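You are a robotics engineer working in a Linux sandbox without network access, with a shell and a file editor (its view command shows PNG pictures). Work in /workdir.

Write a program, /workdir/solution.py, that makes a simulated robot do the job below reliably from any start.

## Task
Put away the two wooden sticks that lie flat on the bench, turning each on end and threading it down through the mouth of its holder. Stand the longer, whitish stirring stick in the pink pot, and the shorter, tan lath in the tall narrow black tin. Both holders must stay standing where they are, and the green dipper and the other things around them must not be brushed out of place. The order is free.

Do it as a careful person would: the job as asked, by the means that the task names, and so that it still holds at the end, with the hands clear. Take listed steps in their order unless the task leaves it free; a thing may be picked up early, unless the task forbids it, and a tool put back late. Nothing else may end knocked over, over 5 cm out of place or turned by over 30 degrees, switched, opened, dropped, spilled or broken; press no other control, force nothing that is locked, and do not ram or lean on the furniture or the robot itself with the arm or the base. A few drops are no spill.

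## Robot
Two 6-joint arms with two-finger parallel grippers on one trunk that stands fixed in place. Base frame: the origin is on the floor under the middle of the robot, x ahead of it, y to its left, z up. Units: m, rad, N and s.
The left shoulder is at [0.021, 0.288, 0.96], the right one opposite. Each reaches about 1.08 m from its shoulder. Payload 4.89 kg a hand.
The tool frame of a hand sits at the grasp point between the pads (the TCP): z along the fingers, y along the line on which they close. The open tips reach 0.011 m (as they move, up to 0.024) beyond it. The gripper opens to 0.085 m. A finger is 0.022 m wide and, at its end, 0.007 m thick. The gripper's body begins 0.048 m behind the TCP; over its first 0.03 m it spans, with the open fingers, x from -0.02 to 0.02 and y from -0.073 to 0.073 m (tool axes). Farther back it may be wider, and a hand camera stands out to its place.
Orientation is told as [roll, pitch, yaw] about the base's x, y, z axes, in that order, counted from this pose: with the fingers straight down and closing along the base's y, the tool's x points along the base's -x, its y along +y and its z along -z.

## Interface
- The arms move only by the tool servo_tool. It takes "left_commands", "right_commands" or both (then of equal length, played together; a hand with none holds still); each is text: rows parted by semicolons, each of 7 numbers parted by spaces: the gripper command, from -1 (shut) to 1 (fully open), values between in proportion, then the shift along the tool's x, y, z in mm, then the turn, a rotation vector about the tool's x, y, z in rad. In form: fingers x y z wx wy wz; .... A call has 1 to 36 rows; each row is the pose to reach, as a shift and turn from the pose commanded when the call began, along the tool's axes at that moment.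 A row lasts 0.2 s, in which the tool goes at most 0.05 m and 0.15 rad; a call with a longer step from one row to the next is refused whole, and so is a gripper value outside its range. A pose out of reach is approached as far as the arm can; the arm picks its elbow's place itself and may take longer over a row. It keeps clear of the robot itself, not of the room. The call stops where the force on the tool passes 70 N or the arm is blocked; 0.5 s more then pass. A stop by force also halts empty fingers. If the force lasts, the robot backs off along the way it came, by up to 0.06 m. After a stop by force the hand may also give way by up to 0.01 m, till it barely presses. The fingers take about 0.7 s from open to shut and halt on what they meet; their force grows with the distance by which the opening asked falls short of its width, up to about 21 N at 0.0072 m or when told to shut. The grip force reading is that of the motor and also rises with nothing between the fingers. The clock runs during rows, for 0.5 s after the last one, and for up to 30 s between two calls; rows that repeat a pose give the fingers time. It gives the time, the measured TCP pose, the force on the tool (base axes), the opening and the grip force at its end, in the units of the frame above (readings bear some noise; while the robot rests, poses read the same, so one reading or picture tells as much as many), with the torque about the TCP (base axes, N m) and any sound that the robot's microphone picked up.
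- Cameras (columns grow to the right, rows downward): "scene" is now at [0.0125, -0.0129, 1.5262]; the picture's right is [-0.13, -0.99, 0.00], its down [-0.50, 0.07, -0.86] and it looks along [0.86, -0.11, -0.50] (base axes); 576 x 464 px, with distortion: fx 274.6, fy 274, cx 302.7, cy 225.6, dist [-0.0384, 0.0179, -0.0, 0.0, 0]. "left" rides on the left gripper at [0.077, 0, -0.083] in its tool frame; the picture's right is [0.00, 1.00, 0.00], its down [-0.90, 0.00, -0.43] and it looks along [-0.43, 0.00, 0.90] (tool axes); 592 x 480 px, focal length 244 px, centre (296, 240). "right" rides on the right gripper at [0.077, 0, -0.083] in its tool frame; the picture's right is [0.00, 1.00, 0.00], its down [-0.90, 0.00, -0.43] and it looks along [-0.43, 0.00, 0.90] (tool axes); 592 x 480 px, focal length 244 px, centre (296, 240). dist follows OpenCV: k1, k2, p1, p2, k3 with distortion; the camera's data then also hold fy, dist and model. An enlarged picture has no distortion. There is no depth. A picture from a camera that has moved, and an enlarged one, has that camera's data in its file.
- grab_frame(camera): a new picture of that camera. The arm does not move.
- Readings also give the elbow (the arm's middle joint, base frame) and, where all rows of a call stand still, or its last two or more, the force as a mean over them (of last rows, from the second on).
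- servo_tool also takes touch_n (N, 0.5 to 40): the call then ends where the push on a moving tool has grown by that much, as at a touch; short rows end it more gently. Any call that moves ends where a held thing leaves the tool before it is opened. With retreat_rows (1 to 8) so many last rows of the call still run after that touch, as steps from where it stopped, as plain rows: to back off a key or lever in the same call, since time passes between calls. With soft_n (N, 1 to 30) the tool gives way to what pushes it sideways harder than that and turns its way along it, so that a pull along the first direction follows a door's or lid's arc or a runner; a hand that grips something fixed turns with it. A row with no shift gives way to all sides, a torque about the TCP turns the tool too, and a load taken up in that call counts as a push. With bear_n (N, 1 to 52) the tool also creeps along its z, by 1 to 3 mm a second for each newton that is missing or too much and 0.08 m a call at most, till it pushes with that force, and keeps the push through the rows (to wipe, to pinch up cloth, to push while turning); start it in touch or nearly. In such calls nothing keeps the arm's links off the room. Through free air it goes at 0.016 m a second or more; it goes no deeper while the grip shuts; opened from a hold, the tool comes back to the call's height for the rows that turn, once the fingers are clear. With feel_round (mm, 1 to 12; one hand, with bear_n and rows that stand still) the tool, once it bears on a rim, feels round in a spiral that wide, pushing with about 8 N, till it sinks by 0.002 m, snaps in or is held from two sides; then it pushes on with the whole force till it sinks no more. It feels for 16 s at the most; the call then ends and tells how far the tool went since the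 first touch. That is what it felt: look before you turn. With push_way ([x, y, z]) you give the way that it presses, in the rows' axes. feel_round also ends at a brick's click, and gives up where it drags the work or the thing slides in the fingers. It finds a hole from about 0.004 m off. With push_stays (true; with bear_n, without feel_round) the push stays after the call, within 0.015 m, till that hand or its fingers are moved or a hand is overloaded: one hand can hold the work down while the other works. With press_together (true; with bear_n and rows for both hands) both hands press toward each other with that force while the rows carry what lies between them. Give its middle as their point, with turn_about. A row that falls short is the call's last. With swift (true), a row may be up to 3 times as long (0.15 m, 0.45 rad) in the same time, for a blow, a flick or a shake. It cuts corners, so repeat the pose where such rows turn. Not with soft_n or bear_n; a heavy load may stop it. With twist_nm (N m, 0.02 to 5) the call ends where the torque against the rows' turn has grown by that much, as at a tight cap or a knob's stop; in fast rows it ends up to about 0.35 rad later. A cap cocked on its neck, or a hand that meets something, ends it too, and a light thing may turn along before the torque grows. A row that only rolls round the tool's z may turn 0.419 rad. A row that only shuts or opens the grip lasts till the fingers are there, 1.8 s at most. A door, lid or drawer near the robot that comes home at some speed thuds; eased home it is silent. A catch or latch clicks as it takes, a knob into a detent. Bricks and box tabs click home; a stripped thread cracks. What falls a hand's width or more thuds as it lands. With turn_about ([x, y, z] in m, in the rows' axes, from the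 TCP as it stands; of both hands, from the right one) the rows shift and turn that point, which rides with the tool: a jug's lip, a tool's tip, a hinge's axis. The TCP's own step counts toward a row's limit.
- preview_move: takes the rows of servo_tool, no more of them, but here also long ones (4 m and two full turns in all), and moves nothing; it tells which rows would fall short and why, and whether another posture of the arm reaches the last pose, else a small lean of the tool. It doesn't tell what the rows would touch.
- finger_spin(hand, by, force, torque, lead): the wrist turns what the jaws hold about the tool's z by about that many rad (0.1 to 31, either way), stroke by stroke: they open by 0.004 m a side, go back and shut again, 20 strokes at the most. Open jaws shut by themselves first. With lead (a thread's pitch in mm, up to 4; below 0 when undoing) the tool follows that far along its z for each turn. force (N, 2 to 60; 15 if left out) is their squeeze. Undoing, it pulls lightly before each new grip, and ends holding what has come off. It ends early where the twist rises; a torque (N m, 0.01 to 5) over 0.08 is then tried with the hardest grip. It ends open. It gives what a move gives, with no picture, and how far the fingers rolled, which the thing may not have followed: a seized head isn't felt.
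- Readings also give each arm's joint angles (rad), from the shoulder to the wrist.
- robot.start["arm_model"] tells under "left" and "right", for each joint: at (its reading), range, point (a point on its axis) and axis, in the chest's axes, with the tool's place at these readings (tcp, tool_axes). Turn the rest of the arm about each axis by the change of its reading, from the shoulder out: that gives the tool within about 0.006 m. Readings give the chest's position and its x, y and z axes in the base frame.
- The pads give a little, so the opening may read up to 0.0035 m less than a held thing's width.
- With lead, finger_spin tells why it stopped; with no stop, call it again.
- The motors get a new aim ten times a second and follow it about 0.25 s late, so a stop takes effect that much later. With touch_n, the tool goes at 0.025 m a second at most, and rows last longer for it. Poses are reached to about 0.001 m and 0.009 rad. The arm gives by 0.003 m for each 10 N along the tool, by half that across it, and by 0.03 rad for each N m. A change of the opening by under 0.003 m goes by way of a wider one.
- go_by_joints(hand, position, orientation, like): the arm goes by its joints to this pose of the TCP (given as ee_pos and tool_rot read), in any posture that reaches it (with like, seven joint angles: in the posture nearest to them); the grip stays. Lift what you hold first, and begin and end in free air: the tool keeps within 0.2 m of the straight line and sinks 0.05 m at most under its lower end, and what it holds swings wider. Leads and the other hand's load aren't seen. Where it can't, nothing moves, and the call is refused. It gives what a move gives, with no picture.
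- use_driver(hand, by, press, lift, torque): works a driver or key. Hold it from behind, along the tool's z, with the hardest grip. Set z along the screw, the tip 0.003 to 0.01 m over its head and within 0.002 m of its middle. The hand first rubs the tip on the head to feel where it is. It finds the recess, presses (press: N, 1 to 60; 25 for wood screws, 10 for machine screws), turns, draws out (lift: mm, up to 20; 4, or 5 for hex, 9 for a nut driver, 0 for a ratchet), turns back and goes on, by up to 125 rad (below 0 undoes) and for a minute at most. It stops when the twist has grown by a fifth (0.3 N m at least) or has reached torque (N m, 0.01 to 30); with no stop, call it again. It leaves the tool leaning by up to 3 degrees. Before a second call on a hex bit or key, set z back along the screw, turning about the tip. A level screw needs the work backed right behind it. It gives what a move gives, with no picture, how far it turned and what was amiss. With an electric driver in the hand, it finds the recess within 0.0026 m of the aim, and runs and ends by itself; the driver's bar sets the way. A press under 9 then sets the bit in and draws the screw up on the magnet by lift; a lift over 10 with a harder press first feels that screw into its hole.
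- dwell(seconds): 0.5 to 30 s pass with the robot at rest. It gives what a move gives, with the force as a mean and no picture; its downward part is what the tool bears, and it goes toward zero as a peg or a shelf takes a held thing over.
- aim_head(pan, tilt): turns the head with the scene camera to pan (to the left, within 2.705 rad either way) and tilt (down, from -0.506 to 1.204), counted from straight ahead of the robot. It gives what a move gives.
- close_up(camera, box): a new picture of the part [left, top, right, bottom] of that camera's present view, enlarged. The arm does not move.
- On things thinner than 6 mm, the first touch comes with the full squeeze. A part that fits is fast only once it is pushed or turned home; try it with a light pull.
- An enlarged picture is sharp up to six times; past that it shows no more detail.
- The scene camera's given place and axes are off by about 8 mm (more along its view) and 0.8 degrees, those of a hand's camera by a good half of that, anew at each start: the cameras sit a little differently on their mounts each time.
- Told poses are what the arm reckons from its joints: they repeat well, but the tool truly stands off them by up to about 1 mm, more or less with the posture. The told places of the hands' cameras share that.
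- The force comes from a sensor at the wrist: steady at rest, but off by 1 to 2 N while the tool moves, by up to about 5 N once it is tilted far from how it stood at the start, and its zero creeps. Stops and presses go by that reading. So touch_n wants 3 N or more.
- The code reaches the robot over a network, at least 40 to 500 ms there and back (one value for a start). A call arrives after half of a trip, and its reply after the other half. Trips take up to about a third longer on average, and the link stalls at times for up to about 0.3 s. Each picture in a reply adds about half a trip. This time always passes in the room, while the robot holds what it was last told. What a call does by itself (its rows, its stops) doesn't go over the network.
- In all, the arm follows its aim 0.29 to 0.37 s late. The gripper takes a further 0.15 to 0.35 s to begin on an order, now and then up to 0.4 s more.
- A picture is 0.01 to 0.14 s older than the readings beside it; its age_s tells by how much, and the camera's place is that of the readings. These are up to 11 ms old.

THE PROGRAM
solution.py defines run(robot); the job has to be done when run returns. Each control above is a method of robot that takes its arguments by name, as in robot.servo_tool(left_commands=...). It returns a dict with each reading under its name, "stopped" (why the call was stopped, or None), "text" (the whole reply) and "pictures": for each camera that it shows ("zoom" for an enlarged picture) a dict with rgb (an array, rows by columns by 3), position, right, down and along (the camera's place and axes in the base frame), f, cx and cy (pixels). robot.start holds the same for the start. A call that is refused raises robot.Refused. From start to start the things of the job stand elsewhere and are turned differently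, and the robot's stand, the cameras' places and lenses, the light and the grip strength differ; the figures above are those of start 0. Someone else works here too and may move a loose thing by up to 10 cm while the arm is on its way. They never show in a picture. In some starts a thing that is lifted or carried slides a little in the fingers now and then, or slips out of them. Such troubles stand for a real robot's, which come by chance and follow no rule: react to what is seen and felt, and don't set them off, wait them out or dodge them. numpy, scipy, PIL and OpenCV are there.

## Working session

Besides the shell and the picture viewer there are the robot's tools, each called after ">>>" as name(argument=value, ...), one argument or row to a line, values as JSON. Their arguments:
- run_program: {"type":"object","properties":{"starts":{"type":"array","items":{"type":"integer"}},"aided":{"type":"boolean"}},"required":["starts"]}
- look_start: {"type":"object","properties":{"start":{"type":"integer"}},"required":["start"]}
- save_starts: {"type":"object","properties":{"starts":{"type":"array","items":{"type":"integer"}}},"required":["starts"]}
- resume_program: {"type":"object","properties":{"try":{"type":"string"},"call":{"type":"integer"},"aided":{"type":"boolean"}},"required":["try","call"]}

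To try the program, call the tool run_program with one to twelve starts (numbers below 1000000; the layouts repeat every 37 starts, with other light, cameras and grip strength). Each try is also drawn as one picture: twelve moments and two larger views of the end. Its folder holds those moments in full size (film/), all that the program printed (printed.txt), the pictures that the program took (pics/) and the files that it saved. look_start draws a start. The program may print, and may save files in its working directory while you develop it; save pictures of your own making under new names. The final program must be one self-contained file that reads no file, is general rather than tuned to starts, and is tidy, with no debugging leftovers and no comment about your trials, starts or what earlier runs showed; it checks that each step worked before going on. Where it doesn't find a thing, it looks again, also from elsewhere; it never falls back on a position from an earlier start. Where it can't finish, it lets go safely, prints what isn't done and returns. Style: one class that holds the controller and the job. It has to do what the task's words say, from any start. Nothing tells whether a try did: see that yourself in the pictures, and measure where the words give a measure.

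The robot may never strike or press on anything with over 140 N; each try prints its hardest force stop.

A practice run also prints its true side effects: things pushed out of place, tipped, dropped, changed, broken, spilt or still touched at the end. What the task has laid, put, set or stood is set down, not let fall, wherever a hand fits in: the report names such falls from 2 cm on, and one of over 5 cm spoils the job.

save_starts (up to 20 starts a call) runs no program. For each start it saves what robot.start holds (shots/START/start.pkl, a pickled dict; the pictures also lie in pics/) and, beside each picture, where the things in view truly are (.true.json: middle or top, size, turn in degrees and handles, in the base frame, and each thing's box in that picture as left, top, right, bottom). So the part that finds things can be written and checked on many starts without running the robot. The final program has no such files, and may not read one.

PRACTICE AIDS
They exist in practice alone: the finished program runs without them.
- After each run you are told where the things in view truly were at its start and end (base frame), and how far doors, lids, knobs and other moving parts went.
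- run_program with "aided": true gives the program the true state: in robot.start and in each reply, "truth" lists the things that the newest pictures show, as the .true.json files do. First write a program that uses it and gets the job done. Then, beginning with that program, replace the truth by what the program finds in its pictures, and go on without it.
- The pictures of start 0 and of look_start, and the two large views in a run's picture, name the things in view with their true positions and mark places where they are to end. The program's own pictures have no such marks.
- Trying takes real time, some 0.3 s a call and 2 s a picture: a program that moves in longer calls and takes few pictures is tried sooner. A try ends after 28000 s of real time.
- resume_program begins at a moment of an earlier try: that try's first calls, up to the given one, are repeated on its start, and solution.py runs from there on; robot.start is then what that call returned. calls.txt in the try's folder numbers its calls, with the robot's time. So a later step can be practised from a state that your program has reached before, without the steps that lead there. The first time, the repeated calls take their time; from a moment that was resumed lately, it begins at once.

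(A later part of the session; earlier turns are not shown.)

>>> run_program(
  starts=[2032,2034,2027,2033,2023,2012,2001,2006,2008,2026,2016,2019],
)

```text
start 2032: the program ran to its end; ended at 213 s after 109 calls; force stops 0; side effects: none; picture: runs/017_start2032/film.png
truly, at the start (base frame, m): stirring stick middle [0.722, -0.187, 0.858], turned -88.0 degrees; wooden lath middle [0.749, -0.379, 0.858], turned -20.0 degrees; dark tin top [0.715, 0.033, 0.854], turned 56.0 degrees; green dipper middle [0.952, -0.028, 1.014], turned 122.0 degrees; tall tin middle [0.715, 0.033, 0.935], turned 56.0 degrees; pink pot middle [0.791, 0.182, 0.925], turned 167.0 degrees; grey rag middle [0.949, -0.214, 1.017], turned -120.0 degrees; ladle middle [0.731, 0.431, 0.973], turned 99.0 degrees; round wooden lid middle [1.0, -0.12, 0.986], turned -90.0 degrees
truly, at the end (base frame, m): stirring stick middle [0.791, 0.183, 0.979], turned 32.0 degrees; wooden lath middle [0.716, 0.034, 0.954], turned 49.0 degrees; dark tin top [0.715, 0.033, 0.854], turned 56.0 degrees; green dipper middle [0.952, -0.028, 1.014], turned 122.0 degrees; grey rag middle [0.949, -0.214, 1.017], turned -120.0 degrees; ladle middle [0.731, 0.431, 0.973], turned 99.0 degrees; pink pot middle [0.791, 0.182, 0.925], turned 167.0 degrees
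Setback: the lath is not in the fingers.
Done: the lath stands in the tin.
Done: the stirring stick stands in the pot.

start 2034: the program ran to its end; ended at 180 s after 103 calls; force stops 0; side effects: none; picture: runs/017_start2034/film.png
truly, at the start (base frame, m): stirring stick middle [0.737, -0.129, 0.858], turned 82.0 degrees; pink pot top [0.746, 0.161, 0.854], turned -14.0 degrees; wooden lath middle [0.832, -0.409, 0.858], turned -99.0 degrees; dark tin top [0.79, 0.04, 0.854], turned -90.0 degrees; green dipper middle [0.952, -0.028, 1.014], turned 122.0 degrees; pink pot middle [0.746, 0.161, 0.925], turned -14.0 degrees; tall tin middle [0.79, 0.04, 0.935], turned -90.0 degrees; ladle middle [0.731, 0.431, 0.973], turned 99.0 degrees
truly, at the end (base frame, m): stirring stick middle [0.75, 0.164, 0.979], turned -157.0 degrees; wooden lath middle [0.792, 0.04, 0.954], turned -148.0 degrees; dark tin top [0.79, 0.04, 0.854], turned -90.0 degrees; green dipper middle [0.952, -0.028, 1.014], turned 122.0 degrees; grey rag middle [0.949, -0.214, 1.017], turned -120.0 degrees; ladle middle [0.731, 0.431, 0.973], turned 99.0 degrees; pink pot middle [0.746, 0.161, 0.925], turned -14.0 degrees
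Done: the lath stands in the tin.
Done: the stirring stick stands in the pot.

start 2027: the program ran to its end; ended at 221 s after 122 calls; force stops 0; side effects: none; picture: runs/017_start2027/film.png
truly, at the start (base frame, m): stirring stick middle [0.811, -0.139, 0.858], turned 94.0 degrees; pink pot top [0.82, 0.128, 0.854], turned 176.0 degrees; wooden lath middle [1.007, -0.427, 0.858], turned 19.0 degrees; green dipper middle [1.052, -0.028, 1.014], turned 122.0 degrees; pink pot middle [0.82, 0.128, 0.925], turned 176.0 degrees; tall tin middle [0.92, 0.094, 0.935], turned 7.0 degrees
truly, at the end (base frame, m): stirring stick middle [0.819, 0.127, 0.979], turned 30.0 degrees; wooden lath middle [0.923, 0.094, 0.954], turned -153.0 degrees; dark tin top [0.92, 0.094, 0.854], turned 7.0 degrees; green dipper middle [1.052, -0.028, 1.014], turned 122.0 degrees; grey rag middle [1.049, -0.213, 1.017], turned -120.0 degrees; ladle middle [0.831, 0.432, 0.973], turned 99.0 degrees; pink pot middle [0.82, 0.128, 0.925], turned 176.0 degrees
Done: the lath stands in the tin.
Done: the stirring stick stands in the pot.

start 2033: the program ran to its end; ended at 391 s after 208 calls; force stops 0; side effects: none; picture: runs/017_start2033/film.png
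truly, at the start (base frame, m): stirring stick middle [0.832, -0.176, 0.858], turned -91.0 degrees; wooden lath middle [0.984, -0.47, 0.858], turned -172.0 degrees; dark tin top [0.72, -0.006, 0.854], turned 91.0 degrees; green dipper middle [0.952, -0.078, 1.014], turned 122.0 degrees; pink pot middle [0.737, 0.1, 0.925], turned -81.0 degrees; tall tin middle [0.72, -0.006, 0.935], turned 91.0 degrees; ladle middle [0.731, 0.381, 0.973], turned 99.0 degrees; grey rag middle [0.949, -0.264, 1.017], turned -120.0 degrees; slurry basin middle [0.783, 0.447, 0.959], turned -90.0 degrees; round wooden lid middle [1.0, -0.17, 0.986], turned -90.0 degrees
truly, at the end (base frame, m): stirring stick middle [0.738, 0.1, 0.979], turned -160.0 degrees; wooden lath middle [0.721, -0.006, 0.954], turned -145.0 degrees; dark tin top [0.72, -0.006, 0.854], turned 91.0 degrees; green dipper middle [0.952, -0.078, 1.014], turned 122.0 degrees; grey rag middle [0.949, -0.264, 1.017], turned -120.0 degrees; ladle middle [0.731, 0.381, 0.973], turned 99.0 degrees; pink pot middle [0.737, 0.1, 0.925], turned -81.0 degrees
Setback: the lath has been moved.
Setback: the right arm was stopped in row 36 (right hand): the held thing left the tool; the commanded pose is now the measured one.
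Setback: the right arm was stopped in row 15 (right hand): the held thing left the tool; the commanded pose is now the measured one.
Setback: the lath is not in the fingers.
Setback: the lath is not in the fingers.
Done: the lath stands in the tin.
Done: the stirring stick stands in the pot.

start 2023: the program ran to its end; ended at 204 s after 106 calls; force stops 0; side effects: none; picture: runs/017_start2023/film.png
truly, at the start (base frame, m): stirring stick middle [0.819, -0.128, 0.858], turned -87.0 degrees; wooden lath middle [0.942, -0.474, 0.858], turned -22.0 degrees; dark tin top [0.747, 0.037, 0.854], turned 137.0 degrees; green dipper middle [0.952, -0.028, 1.014], turned 122.0 degrees; pink pot middle [0.743, 0.183, 0.925], turned 8.0 degrees; tall tin middle [0.747, 0.037, 0.935], turned 137.0 degrees; ladle middle [0.731, 0.432, 0.973], turned 99.0 degrees; rusty corner iron middle [1.008, 0.005, 1.016], turned -78.0 degrees; grey bottle middle [1.024, 0.247, 1.008], turned -176.0 degrees; grey rag middle [0.949, -0.213, 1.017], turned -120.0 degrees; slurry basin middle [0.783, 0.497, 0.959], turned -90.0 degrees
truly, at the end (base frame, m): stirring stick middle [0.745, 0.184, 0.979], turned -156.0 degrees; wooden lath middle [0.747, 0.037, 0.954], turned 28.0 degrees; dark tin top [0.747, 0.037, 0.854], turned 137.0 degrees; green dipper middle [0.952, -0.028, 1.014], turned 122.0 degrees; grey rag middle [0.949, -0.213, 1.017], turned -120.0 degrees; pink pot middle [0.743, 0.183, 0.925], turned 7.0 degrees; ladle middle [0.731, 0.432, 0.973], turned 99.0 degrees
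Done: the lath stands in the tin.
Done: the stirring stick stands in the pot.

start 2012: the program ran to its end; ended at 227 s after 105 calls; force stops 0; side effects: none; picture: runs/017_start2012/film.png
truly, at the start (base frame, m): stirring stick middle [0.763, -0.204, 0.858], turned 105.0 degrees; pink pot top [0.75, 0.107, 0.854], turned 48.0 degrees; wooden lath middle [0.766, -0.554, 0.858], turned 177.0 degrees; dark tin top [0.774, -0.026, 0.854], turned -166.0 degrees; green dipper middle [0.952, -0.078, 1.014], turned 122.0 degrees; pink pot middle [0.75, 0.107, 0.925], turned 48.0 degrees; tall tin middle [0.774, -0.026, 0.935], turned -166.0 degrees
truly, at the end (base frame, m): stirring stick middle [0.75, 0.107, 0.979], turned -141.0 degrees; wooden lath middle [0.774, -0.025, 0.954], turned 94.0 degrees; dark tin top [0.774, -0.026, 0.854], turned -166.0 degrees; green dipper middle [0.952, -0.078, 1.014], turned 122.0 degrees; grey rag middle [0.949, -0.264, 1.017], turned -120.0 degrees; ladle middle [0.731, 0.381, 0.973], turned 99.0 degrees; pink pot middle [0.75, 0.107, 0.925], turned 48.0 degrees
Done: the lath stands in the tin.
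Done: the stirring stick stands in the pot.

start 2001: the program ran to its end; ended at 191 s after 104 calls; force stops 0; side effects: none; picture: runs/017_start2001/film.png
truly, at the start (base frame, m): stirring stick middle [0.712, -0.321, 0.858], turned -74.0 degrees; pink pot top [0.795, 0.115, 0.854], turned 164.0 degrees; wooden lath middle [0.889, -0.558, 0.858], turned -152.0 degrees; dark tin top [0.78, -0.024, 0.854], turned -167.0 degrees; green dipper middle [0.952, -0.078, 1.014], turned 122.0 degrees; tall tin middle [0.78, -0.024, 0.935], turned -167.0 degrees; pink pot middle [0.795, 0.115, 0.925], turned 164.0 degrees; ladle middle [0.731, 0.382, 0.973], turned 99.0 degrees
truly, at the end (base frame, m): stirring stick middle [0.796, 0.119, 0.979], turned 22.0 degrees; wooden lath middle [0.78, -0.024, 0.954], turned -36.0 degrees; dark tin top [0.78, -0.024, 0.854], turned -167.0 degrees; green dipper middle [0.952, -0.078, 1.014], turned 122.0 degrees; grey rag middle [0.949, -0.263, 1.017], turned -120.0 degrees; ladle middle [0.731, 0.382, 0.973], turned 99.0 degrees; pink pot middle [0.795, 0.115, 0.925], turned 164.0 degrees
Done: the lath stands in the tin.
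Done: the stirring stick stands in the pot.

start 2006: the program ran to its end; ended at 286 s after 144 calls; force stops 0; side effects: none; picture: runs/017_start2006/film.png
truly, at the start (base frame, m): stirring stick middle [0.822, -0.189, 0.858], turned -84.0 degrees; pink pot top [0.758, 0.122, 0.854], turned 40.0 degrees; wooden lath middle [0.899, -0.505, 0.858], turned -6.0 degrees; dark tin top [0.741, 0.003, 0.854], turned 96.0 degrees; green dipper middle [0.952, -0.078, 1.014], turned 122.0 degrees; pink pot middle [0.758, 0.122, 0.925], turned 40.0 degrees; tall tin middle [0.741, 0.003, 0.935], turned 96.0 degrees; ladle middle [0.731, 0.382, 0.973], turned 99.0 degrees; grey rag middle [0.949, -0.263, 1.017], turned -120.0 degrees; slurry basin middle [0.783, 0.447, 0.959], turned -90.0 degrees
truly, at the end (base frame, m): stirring stick middle [0.761, 0.121, 0.979], turned 8.0 degrees; wooden lath middle [0.743, 0.003, 0.954], turned 36.0 degrees; dark tin top [0.741, 0.003, 0.854], turned 96.0 degrees; green dipper middle [0.952, -0.078, 1.014], turned 122.0 degrees; grey rag middle [0.949, -0.263, 1.017], turned -120.0 degrees; ladle middle [0.731, 0.382, 0.973], turned 99.0 degrees; pink pot middle [0.758, 0.122, 0.925], turned 40.0 degrees
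Setback: the right arm was stopped in row 18 (right hand): the held thing left the tool; the commanded pose is now the measured one.
Done: the lath stands in the tin.
Done: the stirring stick stands in the pot.

start 2008: the program ran to its end; ended at 235 s after 105 calls; force stops 0; side effects: none; picture: runs/017_start2008/film.png
truly, at the start (base frame, m): stirring stick middle [0.74, -0.258, 0.858], turned 56.0 degrees; wooden lath middle [0.957, -0.55, 0.858], turned 47.0 degrees; dark tin top [0.722, -0.057, 0.854], turned -40.0 degrees; green dipper middle [0.952, -0.078, 1.014], turned 122.0 degrees; tall tin middle [0.722, -0.057, 0.935], turned -40.0 degrees; pink pot middle [0.75, 0.122, 0.925], turned 39.0 degrees
truly, at the end (base frame, m): stirring stick middle [0.751, 0.121, 0.979], turned 42.0 degrees; wooden lath middle [0.723, -0.055, 0.954], turned -164.0 degrees; dark tin top [0.722, -0.057, 0.854], turned -41.0 degrees; green dipper middle [0.952, -0.078, 1.014], turned 122.0 degrees; grey rag middle [0.949, -0.263, 1.017], turned -120.0 degrees; ladle middle [0.731, 0.382, 0.973], turned 99.0 degrees; pink pot middle [0.75, 0.122, 0.925], turned 39.0 degrees
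Done: the lath stands in the tin.
Done: the stirring stick stands in the pot.

start 2026: the program ran to its end; ended at 323 s after 175 calls; force stops 0; side effects: none; picture: runs/017_start2026/film.png
truly, at the start (base frame, m): stirring stick middle [0.766, -0.18, 0.858], turned 74.0 degrees; wooden lath middle [0.963, -0.476, 0.858], turned -170.0 degrees; dark tin top [0.739, -0.004, 0.854], turned 58.0 degrees; green dipper middle [0.952, -0.028, 1.014], turned 122.0 degrees; pink pot middle [0.741, 0.189, 0.925], turned -37.0 degrees; tall tin middle [0.739, -0.004, 0.935], turned 58.0 degrees; ladle middle [0.731, 0.431, 0.973], turned 99.0 degrees; grey rag middle [0.949, -0.214, 1.017], turned -120.0 degrees; slurry basin middle [0.783, 0.497, 0.959], turned -90.0 degrees; round wooden lid middle [1.0, -0.12, 0.986], turned -90.0 degrees
truly, at the end (base frame, m): stirring stick middle [0.742, 0.19, 0.979], turned 24.0 degrees; pink pot top [0.741, 0.189, 0.854], turned -37.0 degrees; wooden lath middle [0.741, -0.002, 0.954], turned -137.0 degrees; dark tin top [0.739, -0.004, 0.854], turned 58.0 degrees; green dipper middle [0.952, -0.028, 1.014], turned 122.0 degrees; grey rag middle [0.949, -0.214, 1.017], turned -120.0 degrees; pink pot middle [0.741, 0.189, 0.925], turned -37.0 degrees; ladle middle [0.731, 0.431, 0.973], turned 99.0 degrees
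Setback: the stirring stick has been moved.
Setback: the stirring stick is not in the fingers.
Setback: the stirring stick is not in the fingers.
Setback: the stirring stick is not in the fingers.
Done: the lath stands in the tin.
Done: the stirring stick stands in the pot.

start 2016: the program ran to its end; ended at 155 s after 89 calls; force stops 0; side effects: none; picture: runs/017_start2016/film.png
truly, at the start (base frame, m): stirring stick middle [0.806, -0.225, 0.858], turned -66.0 degrees; pink pot top [0.844, 0.181, 0.854], turned -170.0 degrees; wooden lath middle [0.909, -0.457, 0.858], turned 138.0 degrees; dark tin top [0.777, 0.073, 0.854], turned -83.0 degrees; green dipper middle [1.002, -0.028, 1.014], turned 122.0 degrees; tall tin middle [0.777, 0.073, 0.935], turned -83.0 degrees; pink pot middle [0.844, 0.181, 0.925], turned -170.0 degrees; ladle middle [0.781, 0.431, 0.973], turned 99.0 degrees; slurry basin middle [0.833, 0.497, 0.959], turned -90.0 degrees
truly, at the end (base frame, m): stirring stick middle [0.842, 0.182, 0.979], turned 5.0 degrees; wooden lath middle [0.78, 0.074, 0.954], turned -141.0 degrees; dark tin top [0.777, 0.073, 0.854], turned -83.0 degrees; green dipper middle [1.002, -0.028, 1.014], turned 122.0 degrees; grey rag middle [0.999, -0.214, 1.017], turned -120.0 degrees; ladle middle [0.781, 0.431, 0.973], turned 99.0 degrees; pink pot middle [0.844, 0.181, 0.925], turned -170.0 degrees
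Done: the lath stands in the tin.
Done: the stirring stick stands in the pot.

start 2019: the program ran to its end; ended at 282 s after 157 calls; force stops 0; side effects: none; picture: runs/017_start2019/film.png
truly, at the start (base frame, m): stirring stick middle [0.813, -0.14, 0.858], turned -96.0 degrees; wooden lath middle [0.983, -0.441, 0.858], turned -11.0 degrees; dark tin top [0.771, 0.095, 0.854], turned 171.0 degrees; green dipper middle [0.952, -0.028, 1.014], turned 122.0 degrees; tall tin middle [0.771, 0.095, 0.935], turned 171.0 degrees; pink pot middle [0.78, 0.2, 0.925], turned -90.0 degrees; grey rag middle [0.949, -0.214, 1.017], turned -120.0 degrees; ladle middle [0.731, 0.431, 0.973], turned 99.0 degrees; round wooden lid middle [1.0, -0.12, 0.986], turned -90.0 degrees
truly, at the end (base frame, m): stirring stick middle [0.783, 0.201, 0.979], turned 107.0 degrees; wooden lath middle [0.773, 0.094, 0.954], turned -152.0 degrees; dark tin top [0.771, 0.095, 0.854], turned 171.0 degrees; green dipper middle [0.952, -0.028, 1.014], turned 122.0 degrees; grey rag middle [0.949, -0.214, 1.017], turned -120.0 degrees; ladle middle [0.731, 0.431, 0.973], turned 99.0 degrees; pink pot middle [0.78, 0.2, 0.925], turned -90.0 degrees; tall tin middle [0.771, 0.095, 0.935], turned 171.0 degrees
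Setback: the right arm was stopped in row 1 (right hand): the held thing left the tool; the commanded pose is now the measured one.
Setback: the right arm was stopped in row 13 (right hand): the held thing left the tool; the commanded pose is now the measured one.
Setback: the stirring stick is not in the fingers.
Done: the lath stands in the tin.
Done: the stirring stick stands in the pot.
```

```bash
cd /workdir && cmp solution.py final.py && echo "solution.py is the clean build" && ls -l --time-style=full-iso solution.py && ls runs/017_start2033 && for s in 2032 2033 2006 2026 2019; do echo "== $s"; grep -n -i "left the tool" runs/017_start$s/calls.txt | cut -c1-160; done; head -5 runs/017_start2026/calls.txt | cut -c1-200
```

```text
solution.py is the clean build
-rw-r--r-- 1 agent agent 77275 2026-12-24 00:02:23.749106479 +0000 solution.py
calls.txt
film
film.png
pics
printed.txt
solution.py
== 2032
== 2033
== 2006
== 2026
== 2019
1 1.4 s servo_tool
2 4.0 s servo_tool
3 4.1 s close_up
4 5.8 s servo_tool
5 8.1 s servo_tool
```

View /workdir/runs/017_start2033/film.png

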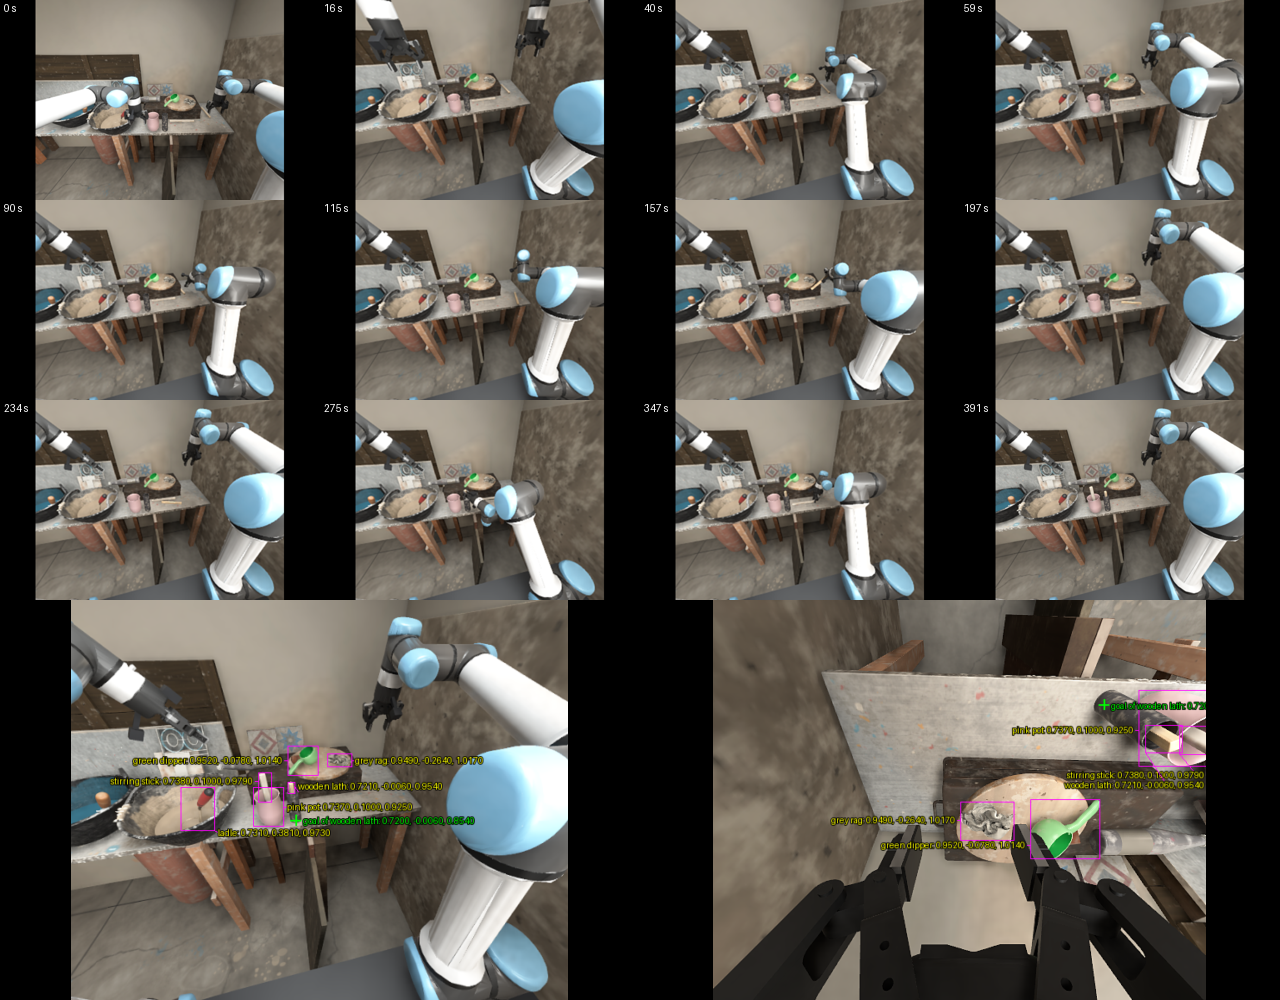

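View /workdir/runs/017_start2026/film.png

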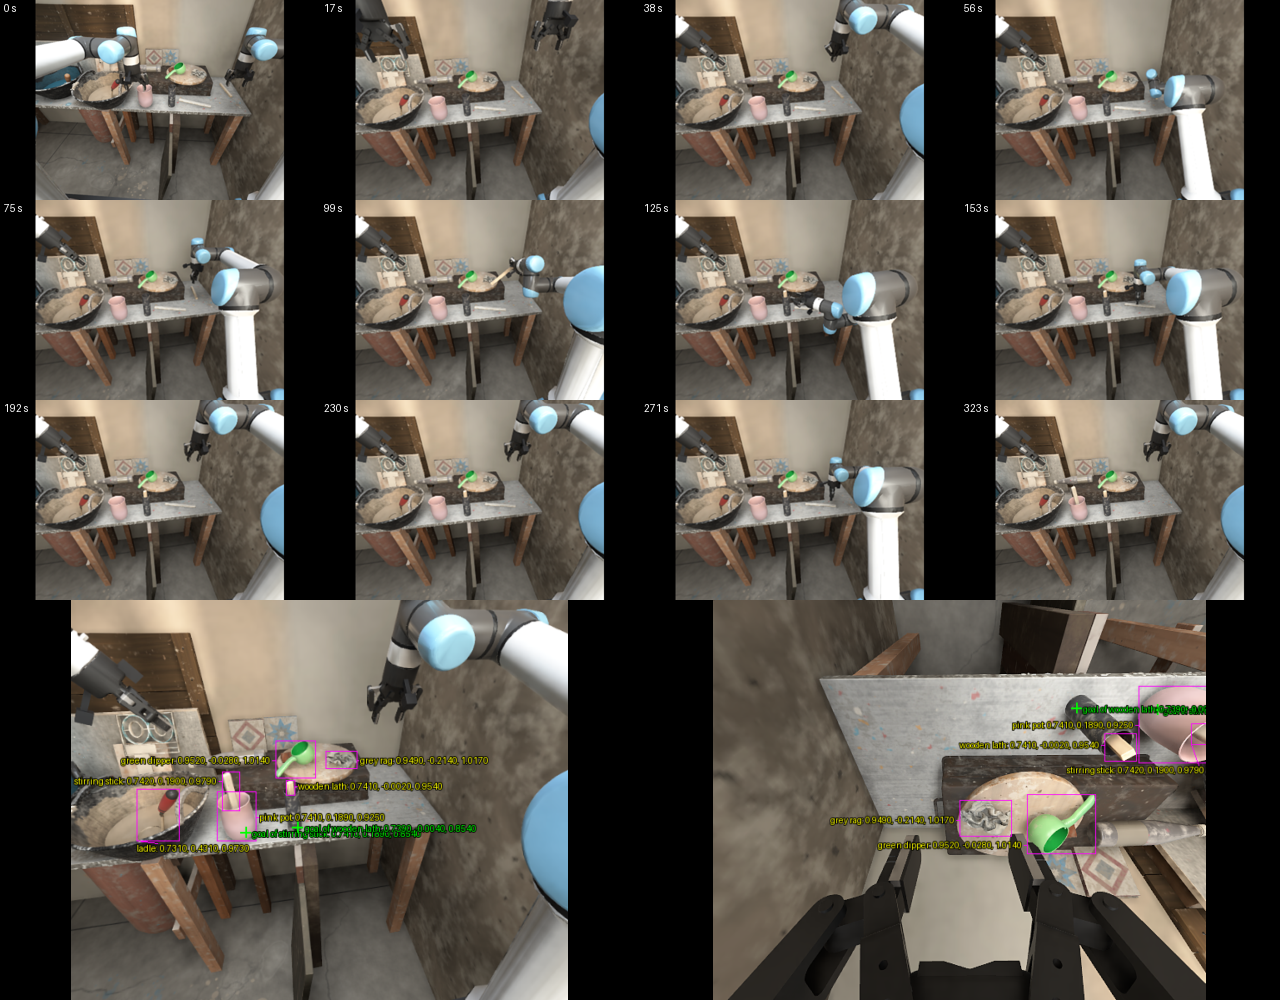

